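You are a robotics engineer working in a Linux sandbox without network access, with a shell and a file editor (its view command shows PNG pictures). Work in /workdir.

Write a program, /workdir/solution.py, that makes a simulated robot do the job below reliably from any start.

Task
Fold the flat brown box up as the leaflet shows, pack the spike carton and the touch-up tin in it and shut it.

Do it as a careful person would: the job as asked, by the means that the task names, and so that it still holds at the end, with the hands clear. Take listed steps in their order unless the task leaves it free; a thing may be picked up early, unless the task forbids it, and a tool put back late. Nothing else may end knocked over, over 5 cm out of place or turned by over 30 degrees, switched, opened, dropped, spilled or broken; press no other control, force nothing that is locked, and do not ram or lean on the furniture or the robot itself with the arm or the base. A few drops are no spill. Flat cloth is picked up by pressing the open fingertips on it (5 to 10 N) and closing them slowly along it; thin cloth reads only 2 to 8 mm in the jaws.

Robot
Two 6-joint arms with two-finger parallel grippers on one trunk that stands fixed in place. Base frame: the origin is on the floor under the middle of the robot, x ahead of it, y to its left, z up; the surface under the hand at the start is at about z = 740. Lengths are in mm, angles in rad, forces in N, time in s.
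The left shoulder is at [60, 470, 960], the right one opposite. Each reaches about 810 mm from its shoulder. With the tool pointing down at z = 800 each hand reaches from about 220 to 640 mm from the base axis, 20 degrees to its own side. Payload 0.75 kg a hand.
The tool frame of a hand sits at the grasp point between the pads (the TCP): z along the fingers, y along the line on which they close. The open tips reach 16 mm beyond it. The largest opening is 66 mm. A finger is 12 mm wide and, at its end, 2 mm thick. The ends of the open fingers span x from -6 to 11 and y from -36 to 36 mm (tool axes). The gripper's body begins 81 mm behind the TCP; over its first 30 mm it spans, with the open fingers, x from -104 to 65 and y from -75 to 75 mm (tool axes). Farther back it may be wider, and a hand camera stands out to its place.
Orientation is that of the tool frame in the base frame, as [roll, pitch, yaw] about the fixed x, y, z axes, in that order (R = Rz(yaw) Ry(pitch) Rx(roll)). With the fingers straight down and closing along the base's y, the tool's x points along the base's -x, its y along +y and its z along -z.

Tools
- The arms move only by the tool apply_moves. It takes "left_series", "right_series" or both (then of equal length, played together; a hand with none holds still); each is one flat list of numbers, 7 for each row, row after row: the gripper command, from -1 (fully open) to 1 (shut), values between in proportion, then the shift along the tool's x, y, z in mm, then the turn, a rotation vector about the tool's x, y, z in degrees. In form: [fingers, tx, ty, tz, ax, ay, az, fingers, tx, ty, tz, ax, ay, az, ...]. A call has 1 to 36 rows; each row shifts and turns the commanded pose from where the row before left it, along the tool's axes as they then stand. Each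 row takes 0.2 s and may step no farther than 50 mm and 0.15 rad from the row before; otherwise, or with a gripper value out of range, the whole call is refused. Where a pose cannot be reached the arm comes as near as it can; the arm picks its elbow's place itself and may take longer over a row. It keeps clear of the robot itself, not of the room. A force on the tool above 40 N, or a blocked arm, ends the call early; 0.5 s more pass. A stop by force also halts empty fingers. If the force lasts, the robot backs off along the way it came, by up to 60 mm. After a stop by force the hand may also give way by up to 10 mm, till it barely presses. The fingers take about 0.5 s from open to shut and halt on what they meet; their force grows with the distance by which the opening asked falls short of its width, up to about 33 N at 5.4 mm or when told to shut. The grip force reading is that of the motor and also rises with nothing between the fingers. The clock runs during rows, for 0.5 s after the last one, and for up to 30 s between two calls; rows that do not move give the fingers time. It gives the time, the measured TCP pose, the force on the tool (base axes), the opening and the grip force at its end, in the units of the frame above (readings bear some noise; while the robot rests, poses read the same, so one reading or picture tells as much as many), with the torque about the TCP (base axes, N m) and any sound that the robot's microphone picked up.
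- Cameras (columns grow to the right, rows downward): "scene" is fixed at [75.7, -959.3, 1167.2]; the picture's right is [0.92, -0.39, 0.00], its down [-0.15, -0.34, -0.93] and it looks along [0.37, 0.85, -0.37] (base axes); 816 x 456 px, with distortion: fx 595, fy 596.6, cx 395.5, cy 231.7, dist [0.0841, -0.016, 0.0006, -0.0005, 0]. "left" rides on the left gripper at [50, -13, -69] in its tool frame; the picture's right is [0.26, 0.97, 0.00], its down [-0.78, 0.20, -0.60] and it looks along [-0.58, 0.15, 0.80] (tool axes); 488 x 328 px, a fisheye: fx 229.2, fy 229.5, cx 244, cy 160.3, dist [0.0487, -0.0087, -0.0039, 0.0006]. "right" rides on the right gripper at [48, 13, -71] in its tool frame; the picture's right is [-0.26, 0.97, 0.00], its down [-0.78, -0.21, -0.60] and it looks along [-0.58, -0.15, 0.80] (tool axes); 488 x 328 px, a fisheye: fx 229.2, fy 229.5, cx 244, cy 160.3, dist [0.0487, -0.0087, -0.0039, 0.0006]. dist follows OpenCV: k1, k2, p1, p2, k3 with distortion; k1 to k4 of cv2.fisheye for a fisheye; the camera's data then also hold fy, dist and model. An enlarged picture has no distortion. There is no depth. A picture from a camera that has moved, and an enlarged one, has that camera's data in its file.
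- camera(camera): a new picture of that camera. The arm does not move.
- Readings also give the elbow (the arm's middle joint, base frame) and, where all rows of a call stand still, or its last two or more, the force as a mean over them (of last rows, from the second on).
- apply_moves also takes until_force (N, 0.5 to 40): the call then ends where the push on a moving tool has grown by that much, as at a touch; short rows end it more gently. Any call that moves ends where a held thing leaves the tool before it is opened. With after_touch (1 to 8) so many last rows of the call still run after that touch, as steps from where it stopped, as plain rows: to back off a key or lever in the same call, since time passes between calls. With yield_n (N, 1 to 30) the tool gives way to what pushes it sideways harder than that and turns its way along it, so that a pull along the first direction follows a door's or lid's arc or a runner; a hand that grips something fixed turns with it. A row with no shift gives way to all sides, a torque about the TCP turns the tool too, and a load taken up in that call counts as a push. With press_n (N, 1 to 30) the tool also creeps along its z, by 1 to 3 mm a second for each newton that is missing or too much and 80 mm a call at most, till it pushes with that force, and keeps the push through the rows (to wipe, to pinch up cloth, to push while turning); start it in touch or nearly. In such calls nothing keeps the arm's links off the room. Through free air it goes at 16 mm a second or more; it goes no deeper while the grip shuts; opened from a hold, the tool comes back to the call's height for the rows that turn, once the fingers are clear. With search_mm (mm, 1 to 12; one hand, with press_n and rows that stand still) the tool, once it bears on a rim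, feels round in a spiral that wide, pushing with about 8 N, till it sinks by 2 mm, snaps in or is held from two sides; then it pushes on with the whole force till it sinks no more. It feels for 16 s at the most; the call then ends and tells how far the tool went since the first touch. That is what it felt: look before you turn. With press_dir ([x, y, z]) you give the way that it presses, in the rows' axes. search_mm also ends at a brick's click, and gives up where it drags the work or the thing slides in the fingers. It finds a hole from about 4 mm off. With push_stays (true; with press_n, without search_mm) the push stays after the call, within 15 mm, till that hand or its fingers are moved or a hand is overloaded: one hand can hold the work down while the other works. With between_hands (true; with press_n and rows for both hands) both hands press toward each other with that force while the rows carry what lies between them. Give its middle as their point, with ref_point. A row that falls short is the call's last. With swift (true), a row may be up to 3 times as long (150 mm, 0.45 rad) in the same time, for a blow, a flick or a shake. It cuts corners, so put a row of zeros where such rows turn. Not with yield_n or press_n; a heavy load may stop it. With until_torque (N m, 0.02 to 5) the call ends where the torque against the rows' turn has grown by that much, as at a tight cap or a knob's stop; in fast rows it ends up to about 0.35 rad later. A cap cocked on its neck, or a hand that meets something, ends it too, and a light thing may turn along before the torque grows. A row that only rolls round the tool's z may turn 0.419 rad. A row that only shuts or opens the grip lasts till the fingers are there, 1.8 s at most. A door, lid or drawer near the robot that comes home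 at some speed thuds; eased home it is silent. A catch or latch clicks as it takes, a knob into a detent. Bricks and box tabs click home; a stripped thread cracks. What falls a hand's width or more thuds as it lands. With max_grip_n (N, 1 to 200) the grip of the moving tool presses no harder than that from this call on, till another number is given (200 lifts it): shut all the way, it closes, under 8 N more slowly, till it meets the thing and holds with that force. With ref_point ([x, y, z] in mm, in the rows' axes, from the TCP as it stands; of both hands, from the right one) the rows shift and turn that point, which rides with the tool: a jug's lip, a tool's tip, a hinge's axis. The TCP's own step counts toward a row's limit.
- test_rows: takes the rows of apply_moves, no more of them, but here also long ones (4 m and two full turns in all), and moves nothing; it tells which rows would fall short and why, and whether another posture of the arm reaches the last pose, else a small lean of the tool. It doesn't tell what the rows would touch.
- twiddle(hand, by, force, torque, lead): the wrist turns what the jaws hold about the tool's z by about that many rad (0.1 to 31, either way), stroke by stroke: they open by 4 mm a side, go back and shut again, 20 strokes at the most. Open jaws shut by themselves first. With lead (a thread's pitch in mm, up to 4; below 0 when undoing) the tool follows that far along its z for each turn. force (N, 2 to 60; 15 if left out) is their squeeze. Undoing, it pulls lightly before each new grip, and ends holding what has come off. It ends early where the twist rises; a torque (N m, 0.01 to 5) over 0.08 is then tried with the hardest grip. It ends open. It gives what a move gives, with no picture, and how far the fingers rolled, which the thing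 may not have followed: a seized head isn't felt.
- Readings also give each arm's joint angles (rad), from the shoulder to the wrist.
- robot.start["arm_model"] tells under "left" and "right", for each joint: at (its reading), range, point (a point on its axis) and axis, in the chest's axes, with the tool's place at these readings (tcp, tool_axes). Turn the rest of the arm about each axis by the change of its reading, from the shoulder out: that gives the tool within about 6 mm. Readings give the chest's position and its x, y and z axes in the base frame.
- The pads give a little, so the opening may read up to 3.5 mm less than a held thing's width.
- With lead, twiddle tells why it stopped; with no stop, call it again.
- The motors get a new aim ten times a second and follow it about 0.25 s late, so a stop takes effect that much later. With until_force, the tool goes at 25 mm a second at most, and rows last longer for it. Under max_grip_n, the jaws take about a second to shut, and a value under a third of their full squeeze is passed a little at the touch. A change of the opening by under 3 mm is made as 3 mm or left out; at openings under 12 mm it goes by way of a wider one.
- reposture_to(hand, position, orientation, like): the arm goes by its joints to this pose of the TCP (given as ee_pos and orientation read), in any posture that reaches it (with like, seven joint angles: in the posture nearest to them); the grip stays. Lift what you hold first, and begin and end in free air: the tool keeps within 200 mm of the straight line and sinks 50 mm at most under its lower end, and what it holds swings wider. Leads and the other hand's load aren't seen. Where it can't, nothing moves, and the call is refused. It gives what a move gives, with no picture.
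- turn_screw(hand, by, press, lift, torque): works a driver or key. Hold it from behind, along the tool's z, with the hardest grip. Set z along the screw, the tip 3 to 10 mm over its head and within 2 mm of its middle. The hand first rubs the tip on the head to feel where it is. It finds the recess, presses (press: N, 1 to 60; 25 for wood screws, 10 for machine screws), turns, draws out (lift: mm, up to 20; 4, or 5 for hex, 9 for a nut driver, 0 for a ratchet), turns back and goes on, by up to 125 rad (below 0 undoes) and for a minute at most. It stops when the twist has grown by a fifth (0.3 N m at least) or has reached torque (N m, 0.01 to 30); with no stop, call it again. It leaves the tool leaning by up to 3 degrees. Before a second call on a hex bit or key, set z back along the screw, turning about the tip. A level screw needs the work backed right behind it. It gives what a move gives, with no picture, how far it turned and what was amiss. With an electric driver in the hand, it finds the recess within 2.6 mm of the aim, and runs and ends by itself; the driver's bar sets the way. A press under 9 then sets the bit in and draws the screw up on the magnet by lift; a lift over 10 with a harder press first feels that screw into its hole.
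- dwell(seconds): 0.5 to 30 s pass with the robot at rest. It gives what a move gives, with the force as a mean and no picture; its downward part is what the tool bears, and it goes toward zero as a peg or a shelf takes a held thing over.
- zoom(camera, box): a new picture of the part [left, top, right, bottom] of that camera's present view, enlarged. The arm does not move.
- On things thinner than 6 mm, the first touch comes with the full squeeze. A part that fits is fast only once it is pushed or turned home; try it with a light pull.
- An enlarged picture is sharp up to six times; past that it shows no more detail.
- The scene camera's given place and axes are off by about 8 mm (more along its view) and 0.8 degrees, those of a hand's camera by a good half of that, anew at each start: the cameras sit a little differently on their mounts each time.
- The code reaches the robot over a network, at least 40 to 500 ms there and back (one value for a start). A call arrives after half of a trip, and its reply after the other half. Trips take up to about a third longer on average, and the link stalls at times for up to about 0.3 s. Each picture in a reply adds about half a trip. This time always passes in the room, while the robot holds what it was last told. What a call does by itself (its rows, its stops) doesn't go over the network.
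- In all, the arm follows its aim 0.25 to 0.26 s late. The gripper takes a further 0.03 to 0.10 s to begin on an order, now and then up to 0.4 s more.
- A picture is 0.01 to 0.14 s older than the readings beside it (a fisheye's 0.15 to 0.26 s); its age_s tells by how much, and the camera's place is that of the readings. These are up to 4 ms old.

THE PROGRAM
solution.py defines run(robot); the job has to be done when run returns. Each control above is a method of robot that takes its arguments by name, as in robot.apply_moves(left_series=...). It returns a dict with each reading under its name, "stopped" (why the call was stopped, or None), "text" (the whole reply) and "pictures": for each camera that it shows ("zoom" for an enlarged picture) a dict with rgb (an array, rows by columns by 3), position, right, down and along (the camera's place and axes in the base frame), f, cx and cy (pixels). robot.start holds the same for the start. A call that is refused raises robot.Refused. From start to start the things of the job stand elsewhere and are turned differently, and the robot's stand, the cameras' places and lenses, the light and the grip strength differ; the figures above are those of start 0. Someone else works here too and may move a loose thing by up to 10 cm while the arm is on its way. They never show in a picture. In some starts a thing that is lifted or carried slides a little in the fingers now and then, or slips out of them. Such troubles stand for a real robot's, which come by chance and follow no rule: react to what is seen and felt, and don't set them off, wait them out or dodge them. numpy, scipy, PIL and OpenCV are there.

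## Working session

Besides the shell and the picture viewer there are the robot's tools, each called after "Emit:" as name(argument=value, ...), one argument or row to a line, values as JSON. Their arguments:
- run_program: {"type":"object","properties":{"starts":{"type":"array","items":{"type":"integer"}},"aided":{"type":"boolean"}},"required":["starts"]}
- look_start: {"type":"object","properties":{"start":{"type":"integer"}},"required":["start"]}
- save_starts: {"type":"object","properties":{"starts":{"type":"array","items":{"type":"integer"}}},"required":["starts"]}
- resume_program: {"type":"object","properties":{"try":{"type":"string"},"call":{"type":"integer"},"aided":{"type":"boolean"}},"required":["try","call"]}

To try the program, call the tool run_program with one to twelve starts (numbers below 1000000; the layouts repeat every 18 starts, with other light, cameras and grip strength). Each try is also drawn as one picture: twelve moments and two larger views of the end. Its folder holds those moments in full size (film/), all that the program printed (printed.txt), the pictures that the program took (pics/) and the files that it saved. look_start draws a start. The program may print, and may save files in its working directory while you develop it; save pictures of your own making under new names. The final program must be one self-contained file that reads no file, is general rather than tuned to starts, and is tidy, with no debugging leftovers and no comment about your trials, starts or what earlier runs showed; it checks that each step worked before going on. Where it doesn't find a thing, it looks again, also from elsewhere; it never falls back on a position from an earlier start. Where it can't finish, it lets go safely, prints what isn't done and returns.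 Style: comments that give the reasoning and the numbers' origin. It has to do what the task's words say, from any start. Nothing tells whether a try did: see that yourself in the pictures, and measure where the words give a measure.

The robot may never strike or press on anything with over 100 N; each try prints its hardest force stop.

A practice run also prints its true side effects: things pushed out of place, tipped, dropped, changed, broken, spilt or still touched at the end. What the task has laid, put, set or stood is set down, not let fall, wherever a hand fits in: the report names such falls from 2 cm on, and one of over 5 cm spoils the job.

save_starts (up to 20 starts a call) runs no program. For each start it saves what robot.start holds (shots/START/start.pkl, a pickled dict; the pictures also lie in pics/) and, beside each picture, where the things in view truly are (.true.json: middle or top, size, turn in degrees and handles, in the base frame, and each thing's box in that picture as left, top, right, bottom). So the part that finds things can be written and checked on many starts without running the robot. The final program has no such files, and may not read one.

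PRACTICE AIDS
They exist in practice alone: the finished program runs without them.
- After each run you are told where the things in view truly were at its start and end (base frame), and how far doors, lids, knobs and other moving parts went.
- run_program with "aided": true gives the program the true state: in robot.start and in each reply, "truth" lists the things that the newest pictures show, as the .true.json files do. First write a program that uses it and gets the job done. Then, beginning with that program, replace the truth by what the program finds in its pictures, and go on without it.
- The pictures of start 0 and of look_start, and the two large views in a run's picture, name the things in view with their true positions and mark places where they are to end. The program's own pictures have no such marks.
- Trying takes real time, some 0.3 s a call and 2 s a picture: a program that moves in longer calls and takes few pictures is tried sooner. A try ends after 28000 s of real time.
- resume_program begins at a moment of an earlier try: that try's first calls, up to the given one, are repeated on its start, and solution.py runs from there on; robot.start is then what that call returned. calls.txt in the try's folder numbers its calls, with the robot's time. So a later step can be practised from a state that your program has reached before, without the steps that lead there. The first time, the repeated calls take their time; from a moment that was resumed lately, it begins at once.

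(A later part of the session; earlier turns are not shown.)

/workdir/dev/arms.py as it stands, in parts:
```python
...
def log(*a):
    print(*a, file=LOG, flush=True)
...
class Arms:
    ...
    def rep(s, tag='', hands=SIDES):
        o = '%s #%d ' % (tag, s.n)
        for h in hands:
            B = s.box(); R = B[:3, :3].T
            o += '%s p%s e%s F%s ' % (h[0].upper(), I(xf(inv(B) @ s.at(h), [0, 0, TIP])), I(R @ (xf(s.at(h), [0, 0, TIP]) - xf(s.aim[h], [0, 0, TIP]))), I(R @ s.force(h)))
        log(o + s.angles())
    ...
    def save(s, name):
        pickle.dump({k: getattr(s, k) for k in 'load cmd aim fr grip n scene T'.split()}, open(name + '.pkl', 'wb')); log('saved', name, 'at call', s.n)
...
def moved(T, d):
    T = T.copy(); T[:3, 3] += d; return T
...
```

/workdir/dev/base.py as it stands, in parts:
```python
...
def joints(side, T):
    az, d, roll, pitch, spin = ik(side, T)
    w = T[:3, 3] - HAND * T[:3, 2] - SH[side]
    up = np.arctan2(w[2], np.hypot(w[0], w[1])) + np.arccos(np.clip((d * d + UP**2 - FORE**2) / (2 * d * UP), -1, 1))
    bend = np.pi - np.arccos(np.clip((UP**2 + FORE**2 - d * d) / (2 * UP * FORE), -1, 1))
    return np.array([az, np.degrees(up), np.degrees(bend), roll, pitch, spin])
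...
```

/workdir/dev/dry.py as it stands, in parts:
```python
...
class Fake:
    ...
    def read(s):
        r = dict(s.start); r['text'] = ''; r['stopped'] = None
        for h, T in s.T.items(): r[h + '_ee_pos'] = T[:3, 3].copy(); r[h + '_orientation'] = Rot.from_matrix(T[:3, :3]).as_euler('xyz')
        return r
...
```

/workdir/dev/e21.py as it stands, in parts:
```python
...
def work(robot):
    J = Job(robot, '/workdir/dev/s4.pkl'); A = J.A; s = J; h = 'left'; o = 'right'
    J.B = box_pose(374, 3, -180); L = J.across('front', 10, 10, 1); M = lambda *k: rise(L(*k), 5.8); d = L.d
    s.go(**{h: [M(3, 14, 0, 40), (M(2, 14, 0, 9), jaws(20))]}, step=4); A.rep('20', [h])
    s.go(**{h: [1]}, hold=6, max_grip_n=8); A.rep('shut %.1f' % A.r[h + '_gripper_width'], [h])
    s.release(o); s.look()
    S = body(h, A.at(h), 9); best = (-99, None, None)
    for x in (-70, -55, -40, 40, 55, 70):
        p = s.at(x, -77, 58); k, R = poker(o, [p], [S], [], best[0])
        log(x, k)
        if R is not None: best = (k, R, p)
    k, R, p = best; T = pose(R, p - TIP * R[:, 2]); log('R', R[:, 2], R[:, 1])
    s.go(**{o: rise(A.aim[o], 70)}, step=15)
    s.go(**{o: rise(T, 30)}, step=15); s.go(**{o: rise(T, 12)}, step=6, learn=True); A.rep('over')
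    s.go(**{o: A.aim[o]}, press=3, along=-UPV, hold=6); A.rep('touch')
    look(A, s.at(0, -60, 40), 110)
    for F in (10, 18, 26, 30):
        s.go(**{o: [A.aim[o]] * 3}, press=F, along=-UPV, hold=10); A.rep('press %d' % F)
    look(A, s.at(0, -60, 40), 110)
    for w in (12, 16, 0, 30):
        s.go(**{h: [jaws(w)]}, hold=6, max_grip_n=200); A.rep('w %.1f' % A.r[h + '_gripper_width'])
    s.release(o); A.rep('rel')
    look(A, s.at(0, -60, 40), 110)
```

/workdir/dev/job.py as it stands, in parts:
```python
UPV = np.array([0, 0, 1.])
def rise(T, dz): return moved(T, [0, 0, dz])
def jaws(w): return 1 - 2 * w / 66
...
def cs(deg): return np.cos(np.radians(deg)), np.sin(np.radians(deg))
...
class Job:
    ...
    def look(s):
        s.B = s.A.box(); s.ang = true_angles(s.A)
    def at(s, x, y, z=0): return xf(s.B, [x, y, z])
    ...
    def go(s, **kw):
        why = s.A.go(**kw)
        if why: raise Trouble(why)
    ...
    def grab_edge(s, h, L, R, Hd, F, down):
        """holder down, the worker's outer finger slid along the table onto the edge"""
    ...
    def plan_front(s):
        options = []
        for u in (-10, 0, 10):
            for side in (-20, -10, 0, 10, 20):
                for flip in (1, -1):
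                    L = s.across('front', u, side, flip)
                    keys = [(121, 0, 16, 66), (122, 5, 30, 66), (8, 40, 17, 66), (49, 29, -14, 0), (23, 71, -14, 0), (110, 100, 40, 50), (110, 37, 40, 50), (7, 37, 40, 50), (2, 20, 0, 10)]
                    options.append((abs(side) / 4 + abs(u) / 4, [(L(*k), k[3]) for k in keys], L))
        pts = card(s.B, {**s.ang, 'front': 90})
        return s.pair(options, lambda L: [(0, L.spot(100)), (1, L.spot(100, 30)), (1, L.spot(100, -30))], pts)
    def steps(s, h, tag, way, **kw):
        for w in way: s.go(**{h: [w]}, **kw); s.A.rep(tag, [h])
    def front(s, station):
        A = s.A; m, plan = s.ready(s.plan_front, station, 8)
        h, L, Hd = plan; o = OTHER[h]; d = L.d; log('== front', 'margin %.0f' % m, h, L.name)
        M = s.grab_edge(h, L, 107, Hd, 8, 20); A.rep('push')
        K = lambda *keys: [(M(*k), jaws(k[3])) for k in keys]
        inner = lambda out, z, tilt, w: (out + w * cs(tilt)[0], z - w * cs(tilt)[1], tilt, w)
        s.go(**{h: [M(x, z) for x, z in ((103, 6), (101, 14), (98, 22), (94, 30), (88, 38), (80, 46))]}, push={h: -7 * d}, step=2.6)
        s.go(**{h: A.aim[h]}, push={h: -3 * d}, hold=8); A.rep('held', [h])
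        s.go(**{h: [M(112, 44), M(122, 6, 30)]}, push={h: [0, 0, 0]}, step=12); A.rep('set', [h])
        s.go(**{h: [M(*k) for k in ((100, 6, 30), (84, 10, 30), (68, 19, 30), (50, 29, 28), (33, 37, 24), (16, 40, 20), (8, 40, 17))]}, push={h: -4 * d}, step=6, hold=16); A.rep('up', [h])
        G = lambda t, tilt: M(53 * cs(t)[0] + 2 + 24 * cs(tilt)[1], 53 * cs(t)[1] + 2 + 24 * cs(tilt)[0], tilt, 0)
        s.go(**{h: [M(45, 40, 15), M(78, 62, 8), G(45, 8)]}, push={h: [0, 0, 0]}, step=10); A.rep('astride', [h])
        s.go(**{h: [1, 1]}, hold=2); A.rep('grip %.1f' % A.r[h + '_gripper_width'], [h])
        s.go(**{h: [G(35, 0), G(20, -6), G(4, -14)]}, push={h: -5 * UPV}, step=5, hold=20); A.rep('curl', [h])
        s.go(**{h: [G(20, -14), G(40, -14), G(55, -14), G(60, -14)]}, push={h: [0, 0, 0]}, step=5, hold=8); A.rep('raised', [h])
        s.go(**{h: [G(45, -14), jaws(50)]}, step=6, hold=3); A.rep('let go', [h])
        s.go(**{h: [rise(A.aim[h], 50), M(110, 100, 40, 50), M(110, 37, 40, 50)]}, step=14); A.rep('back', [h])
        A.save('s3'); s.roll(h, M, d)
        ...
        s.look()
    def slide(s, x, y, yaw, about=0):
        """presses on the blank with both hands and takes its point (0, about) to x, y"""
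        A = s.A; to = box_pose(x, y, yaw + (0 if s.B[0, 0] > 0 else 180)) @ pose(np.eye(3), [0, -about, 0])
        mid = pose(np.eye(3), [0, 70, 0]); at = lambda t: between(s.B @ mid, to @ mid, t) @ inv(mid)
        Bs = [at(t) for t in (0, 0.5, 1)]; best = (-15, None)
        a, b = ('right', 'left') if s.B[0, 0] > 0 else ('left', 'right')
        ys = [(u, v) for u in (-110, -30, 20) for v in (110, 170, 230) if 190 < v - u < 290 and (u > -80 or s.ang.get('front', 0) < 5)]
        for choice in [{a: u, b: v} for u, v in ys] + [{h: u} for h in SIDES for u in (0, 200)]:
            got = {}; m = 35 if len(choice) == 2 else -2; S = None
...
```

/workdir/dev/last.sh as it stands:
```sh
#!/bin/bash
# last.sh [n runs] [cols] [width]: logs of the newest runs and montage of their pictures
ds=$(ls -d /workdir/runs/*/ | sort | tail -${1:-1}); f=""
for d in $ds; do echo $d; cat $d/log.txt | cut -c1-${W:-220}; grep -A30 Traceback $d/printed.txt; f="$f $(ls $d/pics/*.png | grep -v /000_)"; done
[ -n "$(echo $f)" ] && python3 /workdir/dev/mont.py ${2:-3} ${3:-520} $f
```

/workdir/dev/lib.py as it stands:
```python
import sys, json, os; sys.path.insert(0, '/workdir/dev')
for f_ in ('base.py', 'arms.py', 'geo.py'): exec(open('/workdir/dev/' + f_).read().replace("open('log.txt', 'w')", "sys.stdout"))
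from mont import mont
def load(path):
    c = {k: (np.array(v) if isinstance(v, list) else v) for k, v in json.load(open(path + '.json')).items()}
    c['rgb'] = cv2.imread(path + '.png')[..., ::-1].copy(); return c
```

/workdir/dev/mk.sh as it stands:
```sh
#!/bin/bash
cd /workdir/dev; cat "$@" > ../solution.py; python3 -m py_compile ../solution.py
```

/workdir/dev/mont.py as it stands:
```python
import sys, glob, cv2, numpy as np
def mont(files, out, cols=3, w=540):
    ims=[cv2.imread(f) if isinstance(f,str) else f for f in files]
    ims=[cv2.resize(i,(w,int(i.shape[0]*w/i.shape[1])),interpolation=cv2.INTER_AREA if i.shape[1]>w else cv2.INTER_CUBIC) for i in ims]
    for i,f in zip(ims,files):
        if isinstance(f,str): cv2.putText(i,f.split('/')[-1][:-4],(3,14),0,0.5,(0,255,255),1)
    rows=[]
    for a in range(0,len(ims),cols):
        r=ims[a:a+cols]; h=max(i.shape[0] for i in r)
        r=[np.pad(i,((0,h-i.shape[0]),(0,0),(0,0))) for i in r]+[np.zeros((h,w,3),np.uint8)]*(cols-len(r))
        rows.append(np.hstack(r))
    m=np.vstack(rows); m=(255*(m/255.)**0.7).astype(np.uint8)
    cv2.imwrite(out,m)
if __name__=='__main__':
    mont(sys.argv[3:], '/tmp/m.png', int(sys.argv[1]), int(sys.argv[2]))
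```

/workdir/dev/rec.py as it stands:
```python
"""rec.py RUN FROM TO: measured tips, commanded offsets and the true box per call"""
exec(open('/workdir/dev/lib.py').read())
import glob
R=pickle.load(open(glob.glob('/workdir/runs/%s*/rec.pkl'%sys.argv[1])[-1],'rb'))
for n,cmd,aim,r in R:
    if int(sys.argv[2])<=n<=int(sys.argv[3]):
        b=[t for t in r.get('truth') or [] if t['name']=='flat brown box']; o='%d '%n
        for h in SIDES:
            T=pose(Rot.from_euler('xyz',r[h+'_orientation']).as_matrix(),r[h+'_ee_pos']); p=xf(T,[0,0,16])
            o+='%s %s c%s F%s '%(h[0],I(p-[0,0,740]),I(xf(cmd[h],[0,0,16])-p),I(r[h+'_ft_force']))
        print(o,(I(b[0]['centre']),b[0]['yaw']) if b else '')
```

View /tmp/m.png

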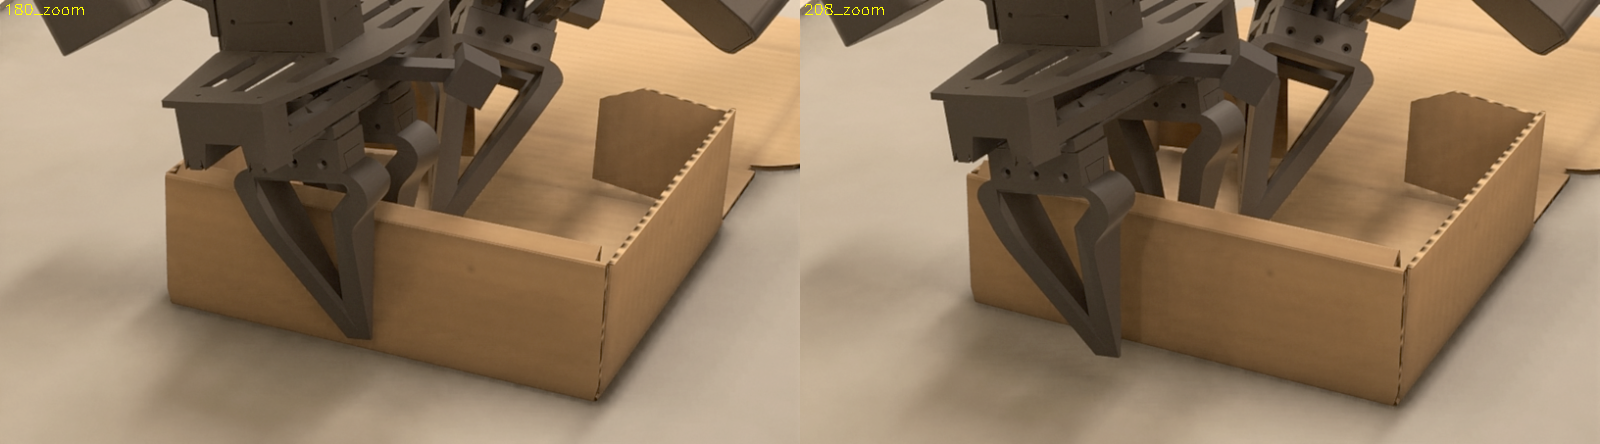

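```bash
cd /workdir/dev; python3 - <<'E'
s=open('e21.py').read()
s=s.replace("s.go(**{o: rise(T, 30)}, step=15); s.go","s.go(**{o: rise(T, 20)}, step=15, swing=True); s.go")
s=s.replace("s.go(**{o: rise(A.aim[o], 70)}, step=15)","s.go(**{o: rise(A.aim[o], 50)}, step=15); log(joints(o, A.aim[o]), joints(o, T))")
s=s.replace("[M(3, 14, 0, 40), (M(2, 14, 0, 9), jaws(20))]","[M(3, 14, 0, 40), moved(M(3, 14, 0, 40), [25, 0, 0]), (moved(M(2, 14, 0, 9), [25, 0, 0]), jaws(20))]")
open('e21.py','w').write(s)
E
./mk.sh base.py arms.py geo.py job.py e21.py
```

```text
(no output)
```

Emit:
resume_program(
  try="042_start3",
  call=143,
  aided=true,
)

```text
start 3: the program ran to its end; ended at 442 s after 23 calls; force stops 0; side effects: kit box front is still touched; kit box inner is still touched; picture: runs/045_start3/film.png
truly, at the start (base frame, mm): flat brown box middle [442.0, 9.0, 742.0], turned -164.0 degrees; spike carton middle [620.0, 271.0, 750.0], turned 24.0 degrees; flat brown box inside top [442.0, 8.0, 743.0], turned -164.0 degrees; touch-up tin middle [347.0, 264.0, 750.0], turned 120.0 degrees; flat brown box right side middle [333.0, -23.0, 742.0], turned to -0.0 degrees (shut 90.0, open 0.0); flat brown box right front ear middle [303.0, 81.0, 742.0], turned to -0.0 degrees (shut 90.0, open 0.0); flat brown box right back ear middle [364.0, -126.0, 742.0], turned to -0.0 degrees (shut 90.0, open 0.0); flat brown box inner wall middle [395.0, 170.0, 742.0], turned to 0.0 degrees (shut 90.0, open 0.0); flat brown box wall top middle [403.0, 142.0, 742.0], turned to -0.0 degrees (shut 90.0, open 0.0); flat brown box front wall middle [411.0, 113.0, 742.0], turned to 0.0 degrees (shut 90.0, open 0.0); flat brown box back wall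 middle [473.0, -94.0, 742.0], turned to -0.1 degrees (shut 90.0, open 0.0); flat brown box right lid wing middle [404.0, -225.0, 741.0], turned to -0.0 degrees (shut 90.0, open 0.0); flat brown box left front ear middle [520.0, 144.0, 742.0], turned to -0.0 degrees (shut 90.0, open 0.0); flat brown box left side middle [551.0, 41.0, 742.0], turned to -0.0 degrees (shut 90.0, open 0.0); flat brown box lid middle [502.0, -193.0, 741.0], turned to 0.1 degrees (shut 90.0, open 0.0); flat brown box left back ear middle [581.0, -62.0, 742.0], turned to -0.0 degrees (shut 90.0, open 0.0)
truly, at the end (base frame, mm): flat brown box middle [362.0, 18.0, 753.0], turned 179.0 degrees; spike carton middle [620.0, 271.0, 750.0], turned 24.0 degrees; flat brown box inside top [362.0, 16.0, 754.0], turned 179.0 degrees; touch-up tin middle [347.0, 264.0, 750.0], turned 120.0 degrees; flat brown box right front ear middle [303.0, 96.0, 783.0], turned to 89.5 degrees (shut 90.0, open 0.0); flat brown box inner wall middle [362.0, 83.0, 790.0], turned to 109.3 degrees (shut 90.0, open 0.0); flat brown box front wall middle [362.0, 98.0, 784.0], turned to 89.2 degrees (shut 90.0, open 0.0); flat brown box wall top middle [361.0, 95.0, 812.0], turned to 46.8 degrees (shut 90.0, open 0.0); flat brown box left side middle [449.0, 15.0, 782.0], turned to 87.8 degrees (shut 90.0, open 0.0); flat brown box right side middle [273.0, 18.0, 776.0], turned to 86.7 degrees (shut 90.0, open 0.0); flat brown box left back ear middle [419.0, -67.0, 777.0], turned to 80.5 degrees (shut 90.0, open 0.0); flat brown box right back ear middle [301.0, -66.0, 774.0], turned to 79.8 degrees (shut 90.0, open 0.0); flat brown box back wall middle [360.0, -90.0, 747.0], turned to 1.5 degrees (shut 90.0, open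 0.0); flat brown box lid middle [359.0, -193.0, 745.0], turned to 0.8 degrees (shut 90.0, open 0.0); flat brown box left lid wing middle [461.0, -198.0, 749.0], turned to 0.2 degrees (shut 90.0, open 0.0); flat brown box right lid wing middle [256.0, -195.0, 743.0], turned to 1.4 degrees (shut 90.0, open 0.0)
truly, parts that move: flat brown box right side turns from 90 (shut) to 0 (open) degrees: -0 at the start, -0 to 88.3 on the way, 86.7 at the end; flat brown box right front ear turns from 90 (shut) to 0 (open) degrees: -0 at the start, -0 to 90 on the way, 89.5 at the end; flat brown box right back ear turns from 90 (shut) to 0 (open) degrees: -0 at the start, -0 to 80 on the way, 79.8 at the end; flat brown box inner wall turns from 90 (shut) to 0 (open) degrees: 0 at the start, 0 to 123.9 on the way, 109.3 at the end; flat brown box wall top turns from 90 (shut) to 0 (open) degrees: -0 at the start, -0 to 59.9 on the way, 46.8 at the end; flat brown box front wall turns from 90 (shut) to 0 (open) degrees: 0 at the start, 0 to 90.5 on the way, 89.2 at the end; flat brown box back wall turns from 90 (shut) to 0 (open) degrees: -0.1 at the start, -0.1 to 1.7 on the way, 1.5 at the end; flat brown box right lid wing turns from 90 (shut) to 0 (open) degrees: -0 at the start, -0 to 1.7 on the way, 1.4 at the end
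```

```bash
cd /workdir; dev/last.sh 1 2 800 2>&1 | sed 's/,74[12]) y/)/; s/ t0//'
```

```text
/workdir/runs/045_start3/
20 #144 L p(-29,-73,18) e(4,6,-2) F(-9,13,-4) box(376,3)179 FW=90 IW=124 LBE=81 LFE=90 LS=88 RBE=80 RFE=90 RS=88 WT=45 
shut 9.5 #145 L p(-30,-76,17) e(5,3,-2) F(-2,4,0) box(376,3)180 FW=90 IW=121 LBE=81 LFE=90 LS=88 RBE=80 RFE=90 RS=88 WT=58 
-70 -35.25049920909568
-55 -35.25049920909568
-40 -33.19082242666505
40 11.465771395369007
55 19.85290289644024
70 23.891388627173324
R [ 0.5  0.3 -0.8] [-0.5  0.9 -0. ]
[ 45.1  45.6  81.6  45.3  35.7 161.8] [ 73.9  32.6  63.1 -40.2  39.2  71. ]
over #151 L p(-30,-76,20) e(-1,-2,1) F(-1,1,-3) R p(67,-76,72) e(-3,0,2) F(0,1,1) box(379,10,743) y177 t1 FW=90 IW=120 LBE=81 LFE=90 LS=88 RBE=80 RFE=90 RS=88 WT=60 
touch #152 L p(-30,-75,21) e(-2,-2,1) F(-1,2,-2) R p(70,-75,52) e(0,1,0) F(0,0,2) box(379,10,743) y177 t1 FW=90 IW=120 LBE=81 LFE=90 LS=88 RBE=80 RFE=90 RS=88 WT=60 
press 10 #154 L p(-29,-75,21) e(-1,-1,2) F(0,1,-4) R p(72,-75,47) e(2,2,0) F(-1,-2,11) box(379,9,744) y177 t2 FW=90 IW=120 LBE=81 LFE=90 LS=88 RBE=80 RFE=90 RS=88 WT=60 
press 18 #155 L p(-29,-76,22) e(-1,0,2) F(0,1,-3) R p(72,-75,47) e(2,3,0) F(0,-2,20) box(379,8,745) y177 t2 FW=90 IW=120 LBE=81 LFE=90 LS=88 RBE=80 RFE=90 RS=88 WT=60 
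press 26 #156 L p(-30,-76,22) e(-1,0,3) F(-1,2,-3) R p(71,-75,46) e(2,3,0) F(1,7,31) box(378,8,745) y177 t2 FW=90 IW=120 LBE=81 LFE=90 LS=88 RBE=80 RFE=90 RS=88 WT=60 
press 30 #157 L p(-29,-76,23) e(0,0,3) F(0,1,-2) R p(71,-75,46) e(2,3,0) F(-1,2,34) box(378,8,745) y177 t3 FW=90 IW=120 LBE=81 LFE=90 LS=88 RBE=80 RFE=90 RS=88 WT=60 
w 11.7 #159 L p(-29,-74,24) e(0,1,4) F(-2,3,1) R p(72,-75,46) e(3,3,-1) F(-1,1,34) box(378,8,746) y177 t3 FW=90 IW=120 LBE=81 LFE=90 LS=88 RBE=80 RFE=90 RS=88 WT=55 
w 16.0 #160 L p(-29,-73,23) e(0,3,4) F(-6,6,-1) R p(72,-75,46) e(3,3,-1) F(0,2,34) box(378,8,745) y177 t3 FW=90 IW=118 LBE=81 LFE=90 LS=88 RBE=80 RFE=90 RS=88 WT=53 
w 8.3 #161 L p(-29,-76,23) e(-1,1,3) F(-1,2,0) R p(72,-75,46) e(2,3,-1) F(0,1,35) box(377,7,745) y176 t3 FW=90 IW=121 LBE=81 LFE=90 LS=88 RBE=80 RFE=90 RS=88 WT=59 
w 30.2 #162 L p(-47,-66,23) e(0,1,4) F(1,1,0) R p(53,-60,21) e(2,15,-26) F(-4,-4,17) box(364,15,752) y-180 t7 BW=2 FW=89 IW=110 LBE=80 LFE=90 LS=88 RBE=80 RFE=90 RLW=2 RS=86 WT=47 
rel #165 L p(-50,-65,24) e(-2,0,4) F(1,0,-1) R p(51,-66,82) e(1,4,-3) F(0,1,-4) box(362,18,753) y179 t4 BW=2 FW=89 IW=109 LBE=80 LFE=90 LS=88 L=1 RBE=80 RFE=90 RLW=1 RS=87 WT=47 
```

View /tmp/m.png

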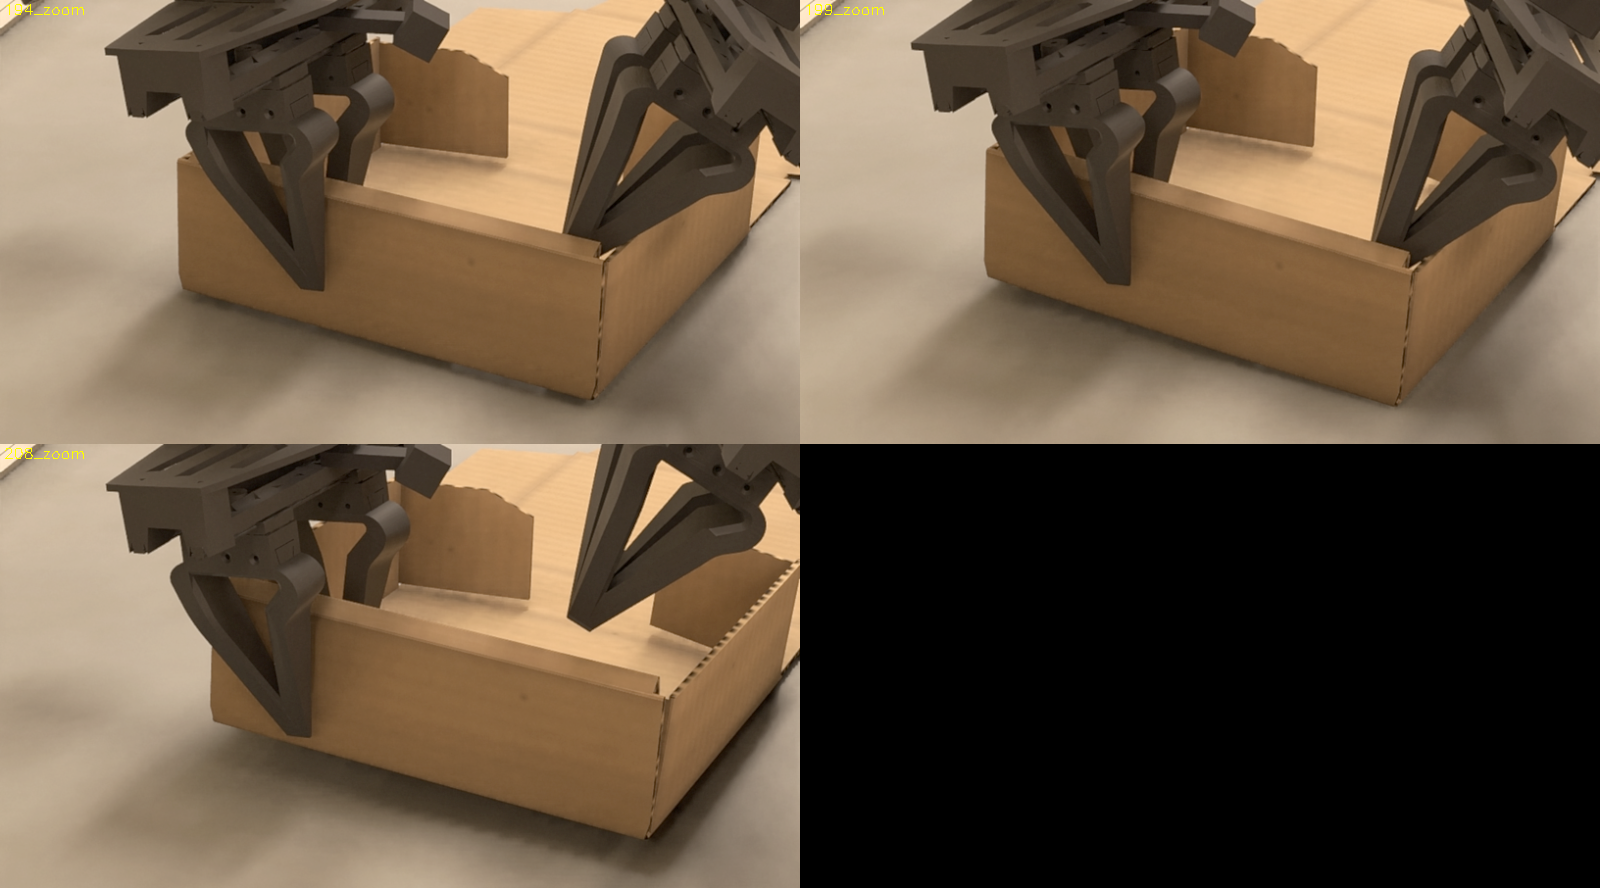

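```bash
cd /workdir; for r in 032 033 036 037 038 039 040; do echo == $r; grep -h -E "IW=|WT=" runs/${r}_*/log.txt | sed -E 's/ [LR] p\(/ p(/; s/box\([^)]*\) y-?[0-9]+ t[0-9]+//; s/ (LBE|RBE|RFE|RS|LFE|LS|BW|L|RLW|LLW|LF)=-?[0-9]+//g; s/ e\([^)]*\)//g' | cut -c1-110 | head -16; done
```

```text
== 032
slid #70  WT=1 
lifted #89 p(24,-100,92) F(2,-2,-1)  IW=3 WT=12 
set #90 p(15,-168,17) F(2,-2,2)  IW=3 WT=12 
up #91 p(9,-80,82) F(1,-8,3)  FW=40 IW=17 WT=49 
over #92 p(12,-69,67) F(8,-15,22)  FW=55 IW=2 WT=89 
fork #94 p(13,-91,50) F(-6,3,0)  FW=22 IW=10 WT=90 
upright #95 p(13,-73,54) F(9,-16,18)  FW=44 IW=8 WT=109 
== 033
lift #91 p(8,-156,19) F(-1,-11,-3)  FW=3 IW=2 WT=2 
lift #92 p(9,-154,28) F(4,-13,-3)  FW=3 IW=7 WT=8 
lift #93 p(9,-148,38) F(4,-14,0)  IW=17 WT=15 
lift #94 p(9,-134,55) F(2,-9,5)  IW=42 WT=14 
lift #95 p(17,-109,68) F(3,-3,0)  IW=24 
held #96 p(8,-118,67) F(0,0,-1)  IW=24 
set #97 p(4,-176,25) F(0,0,2)  IW=24 
up #98 p(8,-147,28) F(3,-4,2)  IW=25 WT=2 
up #99 p(7,-131,31) F(4,-4,2)  FW=4 IW=33 WT=5 
up #100 p(8,-118,38) F(3,-5,0)  FW=9 IW=38 WT=8 
up #101 p(5,-109,44) F(6,-12,3)  FW=20 IW=36 WT=9 
up #102 p(5,-85,52) F(4,-7,0)  FW=48 IW=25 WT=4 
up #103 p(8,-66,52) F(5,-9,1)  FW=67 IW=24 WT=3 
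up #104 p(8,-56,51) F(5,-9,3)  FW=78 IW=24 WT=3 
up #105 p(8,-47,50) F(6,-11,2)  FW=91 IW=24 WT=2 
held #106 p(8,-47,50) F(5,-10,3)  FW=91 IW=24 WT=2 
== 036
== 037
slid #87  WT=1 
grip 2.0 #93 p(-100,-105,19) F(5,-4,0) R p(4,56,3) F(1,0,16)  WT=1 
over #95 p(-64,-54,21) F(3,-3,0)  WT=1 
rest #96  WT=1 
lift #109 p(-11,-155,21) F(2,-13,-4)  FW=3 IW=3 WT=3 
lift #110 p(-12,-153,29) F(3,-14,-3)  FW=2 IW=8 WT=8 
lift #111 p(-12,-145,43) F(2,-13,1)  IW=22 WT=16 
lift #112 p(-7,-127,52) F(-2,-3,-3)  FW=12 IW=29 WT=19 
lift #113 p(-5,-117,60) F(0,-4,-3)  FW=18 IW=30 WT=20 
held #114 p(-6,-120,61) F(1,-2,-3)  FW=20 IW=26 WT=18 
set #115 p(-16,-175,26) F(-1,0,2)  FW=6 IW=12 WT=7 
up #116 p(-11,-143,29) F(4,-4,2)  FW=7 IW=13 WT=7 
up #117 p(-13,-128,32) F(5,-3,1)  FW=12 IW=16 WT=10 
up #118 p(-11,-115,39) F(4,-5,1)  FW=17 IW=20 WT=13 
up #119 p(-13,-100,47) F(6,-8,2)  FW=30 IW=18 WT=13 
up #120 p(-12,-82,54) F(5,-9,2)  FW=51 IW=13 WT=9 
== 038
== 039
slid #28  WT=1 
== 040
slid #31  WT=1 
edge #38 p(8,18,9) F(7,-10,31) R p(-108,43,7) F(-14,-2,6)  WT=1 
push #39 p(8,18,9) F(12,-6,32) R p(-105,41,8) F(-25,-1,-3)  WT=1 
lifted #40 p(-87,41,48) F(-16,1,2)  WT=1 
set #43 p(-119,39,13) F(-1,0,1)  WT=1 
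135 #45 p(-45,39,36) F(5,4,6)  WT=1 
over 12 #46 p(-42,39,32) F(-6,-1,11)  WT=1 
over 18 #47 p(-36,40,20) F(-11,0,19)  WT=1 
rest #52 p(-80,42,85) F(-1,-1,-4)  WT=1 
grip 2.0 #59 p(-24,-65,9) F(3,-3,22) R p(90,112,25) F(5,4,3)  WT=1 
over #61 p(63,51,24) F(4,2,2)  WT=1 
rest #65  WT=1 
grip 2.0 #71 p(25,-44,8) F(0,0,20) R p(-89,112,19) F(-9,-3,-2)  WT=1 
over #73 p(-69,50,20) F(3,4,-2)  WT=1 
rest #77  WT=1 
slid #87  WT=1 
```

```bash
cd /workdir; for r in 033 037 040; do echo == $r; sed -n '/== front/,$p' runs/${r}_*/log.txt | grep -E "IW=" | sed -E 's/ [LR] p\(/ p(/; s/box\([^)]*\) y-?[0-9]+ t[0-9]+//; s/ (LBE|RBE|RFE|RS|BW|L|RLW|LLW|LF)=-?[0-9]+//g; s/ e\([^)]*\)//g' | cut -c1-110 | tail -n +$([ $r = 040 ] && echo 1 || echo 14) | head -22; done; python3 dev/rec.py 040 112 113 >/dev/null; ls start0 start0/pics; ls /tmp/*.png | head -30
```

```text
== 033
up #104 p(8,-56,51) F(5,-9,3)  FW=78 IW=24 LFE=86 LS=73 WT=3 
up #105 p(8,-47,50) F(6,-11,2)  FW=91 IW=24 LFE=92 LS=73 WT=2 
held #106 p(8,-47,50) F(5,-10,3)  FW=91 IW=24 LFE=94 LS=73 WT=2 
back #108 p(5,-163,73) F(1,-1,6)  FW=31 IW=50 LFE=76 LS=73 WT=10 
roll #109 p(5,-130,73) F(3,-4,6)  FW=40 IW=70 LFE=76 LS=73 WT=13 
roll #110 p(5,-110,73) F(3,-3,4)  FW=51 IW=74 LFE=76 LS=73 WT=13 
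roll #111 p(6,-86,68) F(2,-4,4)  FW=69 IW=76 LFE=82 LS=72 WT=13 
roll #112 p(5,-68,60) F(2,-2,8)  FW=83 IW=77 LFE=100 LS=73 WT=11 
roll #113 p(5,-57,51) F(0,2,12)  FW=92 IW=77 LFE=116 LS=76 WT=11 
down #115 p(5,-55,52) F(3,-2,12)  FW=95 IW=79 LFE=119 LS=78 WT=9 
down #116 p(6,-55,54) F(8,-11,24)  FW=95 IW=78 LFE=120 LS=79 WT=11 
down #117 p(8,-55,56) F(12,-13,28)  FW=95 IW=79 LFE=120 LS=79 WT=11 
down #118 p(8,-54,58) F(13,-17,34)  FW=94 IW=80 LFE=120 LS=80 WT=11 
down #119 p(7,-63,62) F(5,-6,6)  FW=94 IW=82 LFE=116 LS=79 WT=9 
down #120 p(7,-68,64) F(4,-5,9)  FW=93 IW=81 LFE=114 LS=79 WT=10 
shut 0.0 #121 p(7,-72,66) F(5,-7,9)  FW=93 IW=63 LFE=106 LS=79 WT=10 
open #123 p(4,-83,65) F(2,-4,8)  FW=93 IW=73 LFE=106 LS=78 WT=12 
== 037
up #122 p(-9,-51,54) F(6,-10,3)  FW=84 IW=13 LFE=89 LS=84 WT=7 
up #123 p(-9,-46,52) F(10,-13,4)  FW=90 IW=13 LFE=91 LS=84 WT=7 
held #124 p(-9,-46,51) F(8,-13,6)  FW=91 IW=13 LFE=91 LS=84 WT=7 
back #126 p(-15,-203,43) F(-1,0,2)  FW=49 IW=13 LFE=82 LS=84 WT=7 
roll #127 p(-11,-170,43) F(5,-3,2)  FW=49 IW=13 LFE=82 LS=84 WT=7 
roll #128 p(-13,-146,54) F(6,-3,1)  FW=61 IW=13 LFE=85 LS=84 WT=7 
roll #129 p(-13,-124,60) F(6,-4,1)  FW=76 IW=13 LFE=87 LS=84 WT=8 
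roll #130 p(-13,-106,60) F(8,-7,3)  FW=91 IW=14 LFE=91 LS=84 WT=11 
roll #131 p(-14,-95,57) F(9,-12,7)  FW=94 IW=24 LFE=128 LS=82 WT=33 
roll #132 p(-18,-80,52) F(5,-8,8)  FW=95 IW=24 LFE=128 LS=81 WT=58 
roll #133 p(-22,-73,51) F(9,-15,20)  FW=95 IW=24 LFE=128 LS=81 WT=58 
down #135 p(-23,-64,55) F(7,-11,18)  FW=95 IW=25 LFE=129 LS=81 WT=58 
down #136 p(-23,-63,57) F(10,-15,25)  FW=95 IW=25 LFE=129 LS=81 WT=58 
down #137 p(-22,-61,59) F(10,-16,30)  FW=95 IW=25 LFE=130 LS=82 WT=58 
down #138 p(-21,-59,61) F(10,-15,33)  FW=94 IW=26 LFE=130 LS=82 WT=59 
down #139 p(-20,-58,62) F(8,-10,32)  FW=94 IW=28 LFE=130 LS=82 WT=57 
down #140 p(-20,-58,62) F(6,-8,33)  FW=94 IW=16 LFE=131 LS=82 WT=67 
shut 0.0 #141 p(-20,-59,61) F(-4,1,34)  FW=93 IW=14 LFE=130 LS=85 WT=72 
open #143 p(-19,-59,59) F(-2,3,31)  FW=73 IW=14 LFE=89 LS=91 WT=93 
== 040
held #122 p(-8,-118,68) F(-1,0,-3)  IW=21 LFE=79 LS=89 
set #123 p(-14,-175,31) F(-1,-1,3)  IW=21 LFE=79 LS=89 
up #125 p(-11,-54,58) F(3,-7,1)  FW=83 IW=22 LFE=88 LS=84 WT=3 
astride #126 p(-12,-125,70) F(0,-1,1)  FW=44 IW=22 LFE=81 LS=84 WT=3 
grip 2.3 #127 p(-13,-122,70) F(0,1,1)  FW=46 IW=32 LFE=81 LS=84 WT=6 
curl #128 p(-10,-131,33) F(5,-5,4)  FW=8 IW=86 LFE=79 LS=84 WT=12 
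raised #129 p(-10,-103,75) F(6,-8,-2)  FW=59 IW=45 LFE=83 LS=83 WT=4 
let go #130 p(-11,-114,67) F(-7,8,-3)  FW=33 IW=49 LFE=79 LS=83 WT=3 
back #131 p(-12,-170,61) F(-1,0,2)  FW=30 IW=48 LFE=79 LS=83 WT=3 
roll #132 p(-12,-124,62) F(4,-5,3)  FW=57 IW=60 LFE=83 LS=82 WT=6 
roll #133 p(-12,-100,63) F(4,-5,4)  FW=74 IW=66 LFE=86 LS=82 WT=7 
roll #134 p(-11,-86,62) F(2,-4,3)  FW=85 IW=66 LFE=89 LS=82 WT=7 
roll #135 p(-10,-73,62) F(4,-5,3)  FW=90 IW=65 LFE=91 LS=82 WT=7 
roll #136 p(-10,-63,61) F(6,-8,5)  FW=90 IW=70 LFE=91 LS=82 WT=8 
down #138 p(-10,-63,53) F(3,-3,3)  FW=90 IW=84 LFE=91 LS=82 WT=11 
down #139 p(-8,-62,46) F(5,-5,4)  FW=90 IW=97 LFE=91 LS=82 WT=12 
down #140 p(-7,-61,42) F(5,-3,5)  FW=90 IW=106 LFE=91 LS=82 WT=12 
start0:
pics

start0/pics:
000_left.json
000_left.png
000_right.json
000_right.png
000_scene.json
000_scene.png
/tmp/m.png
/tmp/m0.png
/tmp/m1.png
/tmp/m2.png
/tmp/top0.png
/tmp/top1.png
```

```bash
cd /workdir/dev
cmp s2.pkl ../runs/040_start3/s2.pkl; cp ../runs/040_start3/s2.pkl s2.pkl
python3 - <<'E'
s=open('job.py').read()
a=s.index("        s.go(**{h: [M(x, z) for x, z in ((103, 6)"); b=s.index("    def slide(")
new='''        arc = lambda t, r: M(r * cs(t)[0], r * cs(t)[1])
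        for ts in ((3, 6, 9), (12, 15, 18), (21, 24, 27), (30, 34, 38)):
            c, n = cs(28 - ts[1]); s.go(**{h: [arc(t, 103) for t in ts]}, push={h: 7 * (n * UPV - c * d)}, step=2.8); A.rep('lift', [h])
        s.go(**{h: A.aim[h]}, hold=8); A.rep('held', [h])
        s.go(**{h: [M(100, 60), M(120, 40), (M(126, 8, 30, 0), 1)]}, push={h: [0, 0, 0]}, step=12); A.rep('set', [h])
        s.steps(h, 'up', K((95, 8, 30, 0), (60, 25, 35, 0), (38, 48, 40, 0), (22, 72, 40, 0), (2, 80, 40, 0)), push={h: -3 * d}, step=6)
        s.steps(h, 'break', K((-6, 80, 40, 0), (-14, 77, 40, 0), (-22, 72, 40, 0)), push={h: -7 * d - 3 * UPV}, step=4)
        s.steps(h, 'break', K((-28, 64, 40, 0), (-30, 57, 40, 0)), push={h: -2 * d - 8 * UPV}, step=4, hold=6)
        look(A, s.at(0, -60, 40), 110)
        s.steps(h, 'back', K((-20, 56, 40, 0), (-10, 56, 40, 0)), push={h: 2 * d - 8 * UPV}, step=4, hold=6)
        s.go(**{h: [M(-5, 90, 40, 0), M(45, 90, 40, 0), (M(85, 50, 40, 50), jaws(50)), M(85, 37, 40, 50)]}, push={h: [0, 0, 0]}, step=14); A.rep('back', [h])
        A.save('s3'); s.roll(h, M, d)
    def roll(s, h, M, d):
        A = s.A; K = lambda *keys: [(M(*k), jaws(k[3])) for k in keys]
        s.steps(h, 'roll', K(*[(k, 37, 40, 50) for k in (50, 30, 18, 9)]), push={h: -3 * d - 1 * UPV}, step=6)
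        s.steps(h, 'tilt', K((7, 34, 30, 50), (6, 31, 20, 50)), push={h: -2 * d - 4 * UPV}, step=4, turn=4)
        s.steps(h, 'down', K((4, 26, 12, 42), (3, 18, 5, 36), (3, 8, 0, 32), (3, 6, 0, 24), (2, 6, 0, 16)), push={h: -1 * d - 5 * UPV}, step=3, turn=4)
        s.go(**{h: [1]}, push={h: -2 * d}, hold=6); A.rep('shut %.1f' % A.r[h + '_gripper_width'], [h])
        look(A, s.at(0, -60, 40), 110)
        s.go(**{h: [jaws(40)]}, push={h: [0, 0, 0]}, hold=3); A.rep('open', [h])
        A.save('s4')
        s.look()
'''
s=s[:a]+new+s[b:]
s=s.replace("keys = [(121, 0, 16, 66), (122, 5, 30, 66), (8, 40, 17, 66), (49, 29, -14, 0), (23, 71, -14, 0), (110, 100, 40, 50), (110, 37, 40, 50), (7, 37, 40, 50), (2, 20, 0, 10)]","keys = [(121, 0, 12, 66), (81, 63, 12, 66), (126, 8, 30, 0), (22, 72, 40, 0), (-30, 57, 40, 0), (85, 37, 40, 50), (7, 37, 40, 50), (2, 10, 0, 30)]")
s=s.replace("M = s.grab_edge(h, L, 107, Hd, 8, 20)","M = s.grab_edge(h, L, 107, Hd, 7, 22)")
open('job.py','w').write(s)
E
cat > e21.py <<'E'
def run(robot):
    try: work(robot)
    except (Trouble, RuntimeError) as e: log('TROUBLE', e)
def work(robot):
    J = Job(robot, '/workdir/dev/s2.pkl'); A = J.A; s = J
    J.front((380, -20, 0, 0))
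E
cat > show.sh <<'E'
#!/bin/bash
/workdir/dev/last.sh ${1:-1} 2 800 2>&1 | sed -E 's/,74[12]\) y/)/; s/ t0//' | sed -E "s/ (${X:-NONE})=-?[0-9]+//g"
E
chmod +x show.sh; ./mk.sh base.py arms.py geo.py job.py e21.py
```

```text
s2.pkl ../runs/040_start3/s2.pkl differ: byte 248, line 1
```

Emit:
resume_program(
  try="040_start3",
  call=112,
  aided=true,
)

```text
start 3: the program ran to its end; ended at 382 s after 42 calls; force stops 0; side effects: kit box is still touched; picture: runs/046_start3/film.png
truly, at the start (base frame, mm): flat brown box middle [442.0, 9.0, 742.0], turned -164.0 degrees; spike carton middle [620.0, 271.0, 750.0], turned 24.0 degrees; flat brown box inside top [442.0, 8.0, 743.0], turned -164.0 degrees; touch-up tin middle [347.0, 264.0, 750.0], turned 120.0 degrees; flat brown box right side middle [333.0, -23.0, 742.0], turned to -0.0 degrees (shut 90.0, open 0.0); flat brown box right front ear middle [303.0, 81.0, 742.0], turned to -0.0 degrees (shut 90.0, open 0.0); flat brown box right back ear middle [364.0, -126.0, 742.0], turned to -0.0 degrees (shut 90.0, open 0.0); flat brown box inner wall middle [395.0, 170.0, 742.0], turned to 0.0 degrees (shut 90.0, open 0.0); flat brown box wall top middle [403.0, 142.0, 742.0], turned to -0.0 degrees (shut 90.0, open 0.0); flat brown box front wall middle [411.0, 113.0, 742.0], turned to 0.0 degrees (shut 90.0, open 0.0); flat brown box back wall middle [473.0, -94.0, 742.0], turned to -0.1 degrees (shut 90.0, open 0.0); flat brown box right lid wing middle [404.0, -225.0, 741.0], turned to -0.0 degrees (shut 90.0, open 0.0); flat brown box left front ear middle [520.0, 144.0, 742.0], turned to -0.0 degrees (shut 90.0, open 0.0); flat brown box left side middle [551.0,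 41.0, 742.0], turned to -0.0 degrees (shut 90.0, open 0.0); flat brown box lid middle [502.0, -193.0, 741.0], turned to 0.1 degrees (shut 90.0, open 0.0); flat brown box left back ear middle [581.0, -62.0, 742.0], turned to -0.0 degrees (shut 90.0, open 0.0)
truly, at the end (base frame, mm): flat brown box middle [374.0, 1.0, 741.0], turned -179.0 degrees; spike carton middle [620.0, 271.0, 750.0], turned 24.0 degrees; flat brown box inside top [374.0, -1.0, 743.0], turned -179.0 degrees; touch-up tin middle [347.0, 264.0, 750.0], turned 120.0 degrees; flat brown box front wall middle [372.0, 109.0, 741.0], turned to -0.0 degrees (shut 90.0, open 0.0); flat brown box left front ear middle [432.0, 85.0, 770.0], turned to 79.0 degrees (shut 90.0, open 0.0); flat brown box wall top middle [371.0, 139.0, 742.0], turned to 11.3 degrees (shut 90.0, open 0.0); flat brown box left back ear middle [434.0, -81.0, 770.0], turned to 80.8 degrees (shut 90.0, open 0.0); flat brown box right front ear middle [313.0, 82.0, 770.0], turned to 81.7 degrees (shut 90.0, open 0.0); flat brown box back wall middle [376.0, -108.0, 741.0], turned to 0.1 degrees (shut 90.0, open 0.0); flat brown box left side middle [462.0, 2.0, 768.0], turned to 86.7 degrees (shut 90.0, open 0.0); flat brown box right back ear middle [316.0, -84.0, 770.0], turned to 80.1 degrees (shut 90.0, open 0.0); flat brown box inner wall middle [371.0, 168.0, 747.0], turned to -1.5 degrees (shut 90.0, open 0.0); flat brown box right side middle [286.0, -1.0, 768.0], turned to 86.3 degrees (shut 90.0, open 0.0); flat brown box lid middle [377.0, -211.0, 742.0], turned to -0.1 degrees (shut 90.0, open 0.0); flat brown box left lid wing middle [480.0, -212.0, 742.0], turned to 0.2 degrees (shut 90.0, open 0.0)
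truly, parts that move: flat brown box right side turns from 90 (shut) to 0 (open) degrees: -0 at the start, -0 to 160.7 on the way, 86.3 at the end; flat brown box right front ear turns from 90 (shut) to 0 (open) degrees: -0 at the start, -77.2 to 140.9 on the way, 81.7 at the end; flat brown box right back ear turns from 90 (shut) to 0 (open) degrees: -0 at the start, -77.2 to 139 on the way, 80.1 at the end; flat brown box inner wall turns from 90 (shut) to 0 (open) degrees: 0 at the start, -1.6 to 15 on the way, -1.5 at the end; flat brown box wall top turns from 90 (shut) to 0 (open) degrees: -0 at the start, -0 to 26.4 on the way, 11.3 at the end; flat brown box front wall turns from 90 (shut) to 0 (open) degrees: 0 at the start, -0.1 to 3.2 on the way, -0 at the end; flat brown box back wall turns from 90 (shut) to 0 (open) degrees: -0.1 at the start, -0.1 to 1.1 on the way, 0.1 at the end; flat brown box right lid wing turns from 90 (shut) to 0 (open) degrees: -0 at the start, -0 to 0.7 on the way, 0.6 at the end
```

```bash
cd /workdir; X='LBE|RBE' dev/show.sh
```

```text
/workdir/runs/046_start3/
== front margin 15 left (10, 20, 1)
   table at 6.1
edge #119 L p(-9,-156,10) e(6,-1,0) F(7,-8,8) R p(-8,21,0) e(2,2,0) F(4,6,28) box(372,-1)-179 LFE=79 LS=89 RFE=82 RS=86 
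push #120 L p(-9,-155,11) e(5,-2,-1) F(3,-14,0) R p(-8,21,0) e(2,2,0) F(5,11,28) box(372,-1)-179 LFE=79 LS=89 RFE=82 RS=86 
lift #121 L p(-10,-153,30) e(3,-2,2) F(4,-12,-3) box(373,-1)-179 FW=3 IW=7 LFE=79 LS=89 RFE=82 RS=86 WT=8 
lift #122 L p(-10,-142,50) e(3,6,6) F(2,-9,0) box(373,-1)-179 FW=2 IW=15 LFE=79 LS=89 RFE=82 RS=86 WT=26 
lift #123 L p(1,-118,65) e(15,23,7) F(0,0,-4) box(373,-1)-179 IW=-2 LFE=79 LS=89 RFE=82 RS=86 WT=11 
lift #124 L p(-1,-110,83) e(12,20,7) F(0,1,-4) box(373,-1)-179 IW=-2 LFE=79 LS=89 RFE=82 RS=86 WT=11 
held #125 L p(-1,-109,83) e(12,21,8) F(0,1,-3) box(373,-1)-179 IW=-2 LFE=79 LS=89 RFE=82 RS=86 WT=11 
set #126 L p(-11,-207,16) e(0,0,2) F(0,1,3) box(373,-1)-179 IW=-2 LFE=79 LS=89 RFE=82 RS=86 WT=11 
up #127 L p(-8,-167,19) e(2,10,6) F(2,-1,3) box(373,-1)-179 IW=-2 LFE=79 LS=89 RFE=82 RS=86 WT=11 
up #128 L p(-8,-134,34) e(3,7,3) F(0,-1,-2) box(373,-1)-179 IW=-2 LFE=79 LS=89 RFE=82 RS=86 WT=11 
up #129 L p(-7,-110,59) e(4,8,6) F(-1,0,-4) box(373,0)-179 IW=-2 LFE=79 LS=89 RFE=82 RS=86 WT=11 
up #130 L p(-7,-94,82) e(4,9,5) F(-1,1,-4) box(373,0)-179 IW=-2 LFE=79 LS=89 RFE=82 RS=86 WT=11 
up #131 L p(-5,-75,90) e(5,8,4) F(6,-3,2) box(374,0)-179 IW=-2 LFE=79 LS=89 RFE=82 RS=86 WT=11 
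break #132 L p(5,-60,88) e(15,14,3) F(4,-3,1) box(374,0)-179 IW=-2 LFE=79 LS=89 RFE=82 RS=86 WT=11 
break #133 L p(2,-52,85) e(12,15,3) F(5,-4,2) box(374,0)-179 IW=-2 LFE=79 LS=89 RFE=82 RS=86 WT=11 
break #134 L p(3,-45,81) e(13,13,3) F(5,-4,3) box(374,0)-179 IW=-2 LFE=79 LS=89 RFE=82 RS=86 WT=11 
break #135 L p(-2,-52,61) e(8,1,-9) F(3,-3,3) box(374,0)-179 IW=-2 LFE=79 LS=89 RFE=82 RS=86 WT=11 
break #136 L p(-3,-52,52) e(7,-2,-11) F(3,-2,2) box(374,0)-179 IW=-2 LFE=79 LS=89 RFE=82 RS=86 WT=11 
back #138 L p(-11,-74,48) e(-1,-13,-14) F(-5,5,-4) box(374,0)-179 IW=-2 LFE=79 LS=89 RFE=82 RS=86 WT=11 
back #139 L p(-10,-84,48) e(0,-13,-13) F(-6,4,-4) box(374,0)-179 IW=-2 LFE=79 LS=89 RFE=82 RS=86 WT=11 
back #140 L p(-16,-147,60) e(0,-1,3) F(0,0,3) box(374,0)-179 IW=-2 LFE=79 LS=89 RFE=82 RS=86 WT=11 
saved s3 at call 140
roll #141 L p(-11,-105,61) e(4,7,3) F(3,-3,3) box(374,0)-179 IW=-2 LFE=79 LS=89 RFE=82 RS=86 WT=11 
roll #142 L p(-10,-85,61) e(5,7,3) F(3,-3,3) box(374,0)-179 IW=-2 LFE=79 LS=89 RFE=82 RS=86 WT=11 
roll #143 L p(-10,-72,61) e(6,7,3) F(4,-3,2) box(374,0)-179 IW=-2 LFE=79 LS=89 RFE=82 RS=86 WT=11 
roll #144 L p(-10,-63,61) e(5,7,4) F(6,-3,2) box(374,0)-179 IW=-2 LFE=79 LS=89 RFE=82 RS=86 WT=11 
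tilt #145 L p(-8,-65,48) e(6,1,-3) F(6,-4,1) box(374,0)-179 IW=-2 LFE=79 LS=89 RFE=82 RS=86 WT=11 
tilt #146 L p(-8,-62,41) e(5,1,-3) F(5,-5,2) box(374,0)-179 IW=-2 LFE=79 LS=89 RFE=82 RS=86 WT=11 
down #147 L p(-9,-68,30) e(2,-4,-5) F(6,-5,2) box(374,0)-179 IW=-2 LFE=79 LS=89 RFE=82 RS=86 WT=11 
down #148 L p(-9,-70,20) e(1,-4,-5) F(6,-7,1) box(374,0)-179 IW=-2 LFE=79 LS=89 RFE=82 RS=86 WT=11 
down #149 L p(-8,-71,8) e(2,-3,-5) F(7,-8,1) box(374,0)-179 IW=-2 LFE=80 LS=89 RFE=82 RS=86 WT=11 
down #150 L p(-8,-71,7) e(2,-1,-4) F(-9,9,-1) box(374,1)-179 IW=-2 LFE=83 LS=89 RFE=82 RS=86 WT=11 
down #151 L p(-7,-75,7) e(3,-1,-4) F(-8,9,-2) box(374,1)-179 IW=-2 LFE=83 LS=89 RFE=82 RS=86 WT=11 
shut 0.0 #152 L p(-8,-74,10) e(2,-1,-2) F(-7,6,-4) box(374,1)-179 IW=-2 LFE=92 LS=87 RFE=82 RS=86 WT=11 
open #154 L p(-9,-76,10) e(1,-2,-1) F(-2,2,-2) box(374,1)-179 IW=-2 LFE=79 LS=87 RFE=82 RS=86 WT=11 
saved s4 at call 154
```

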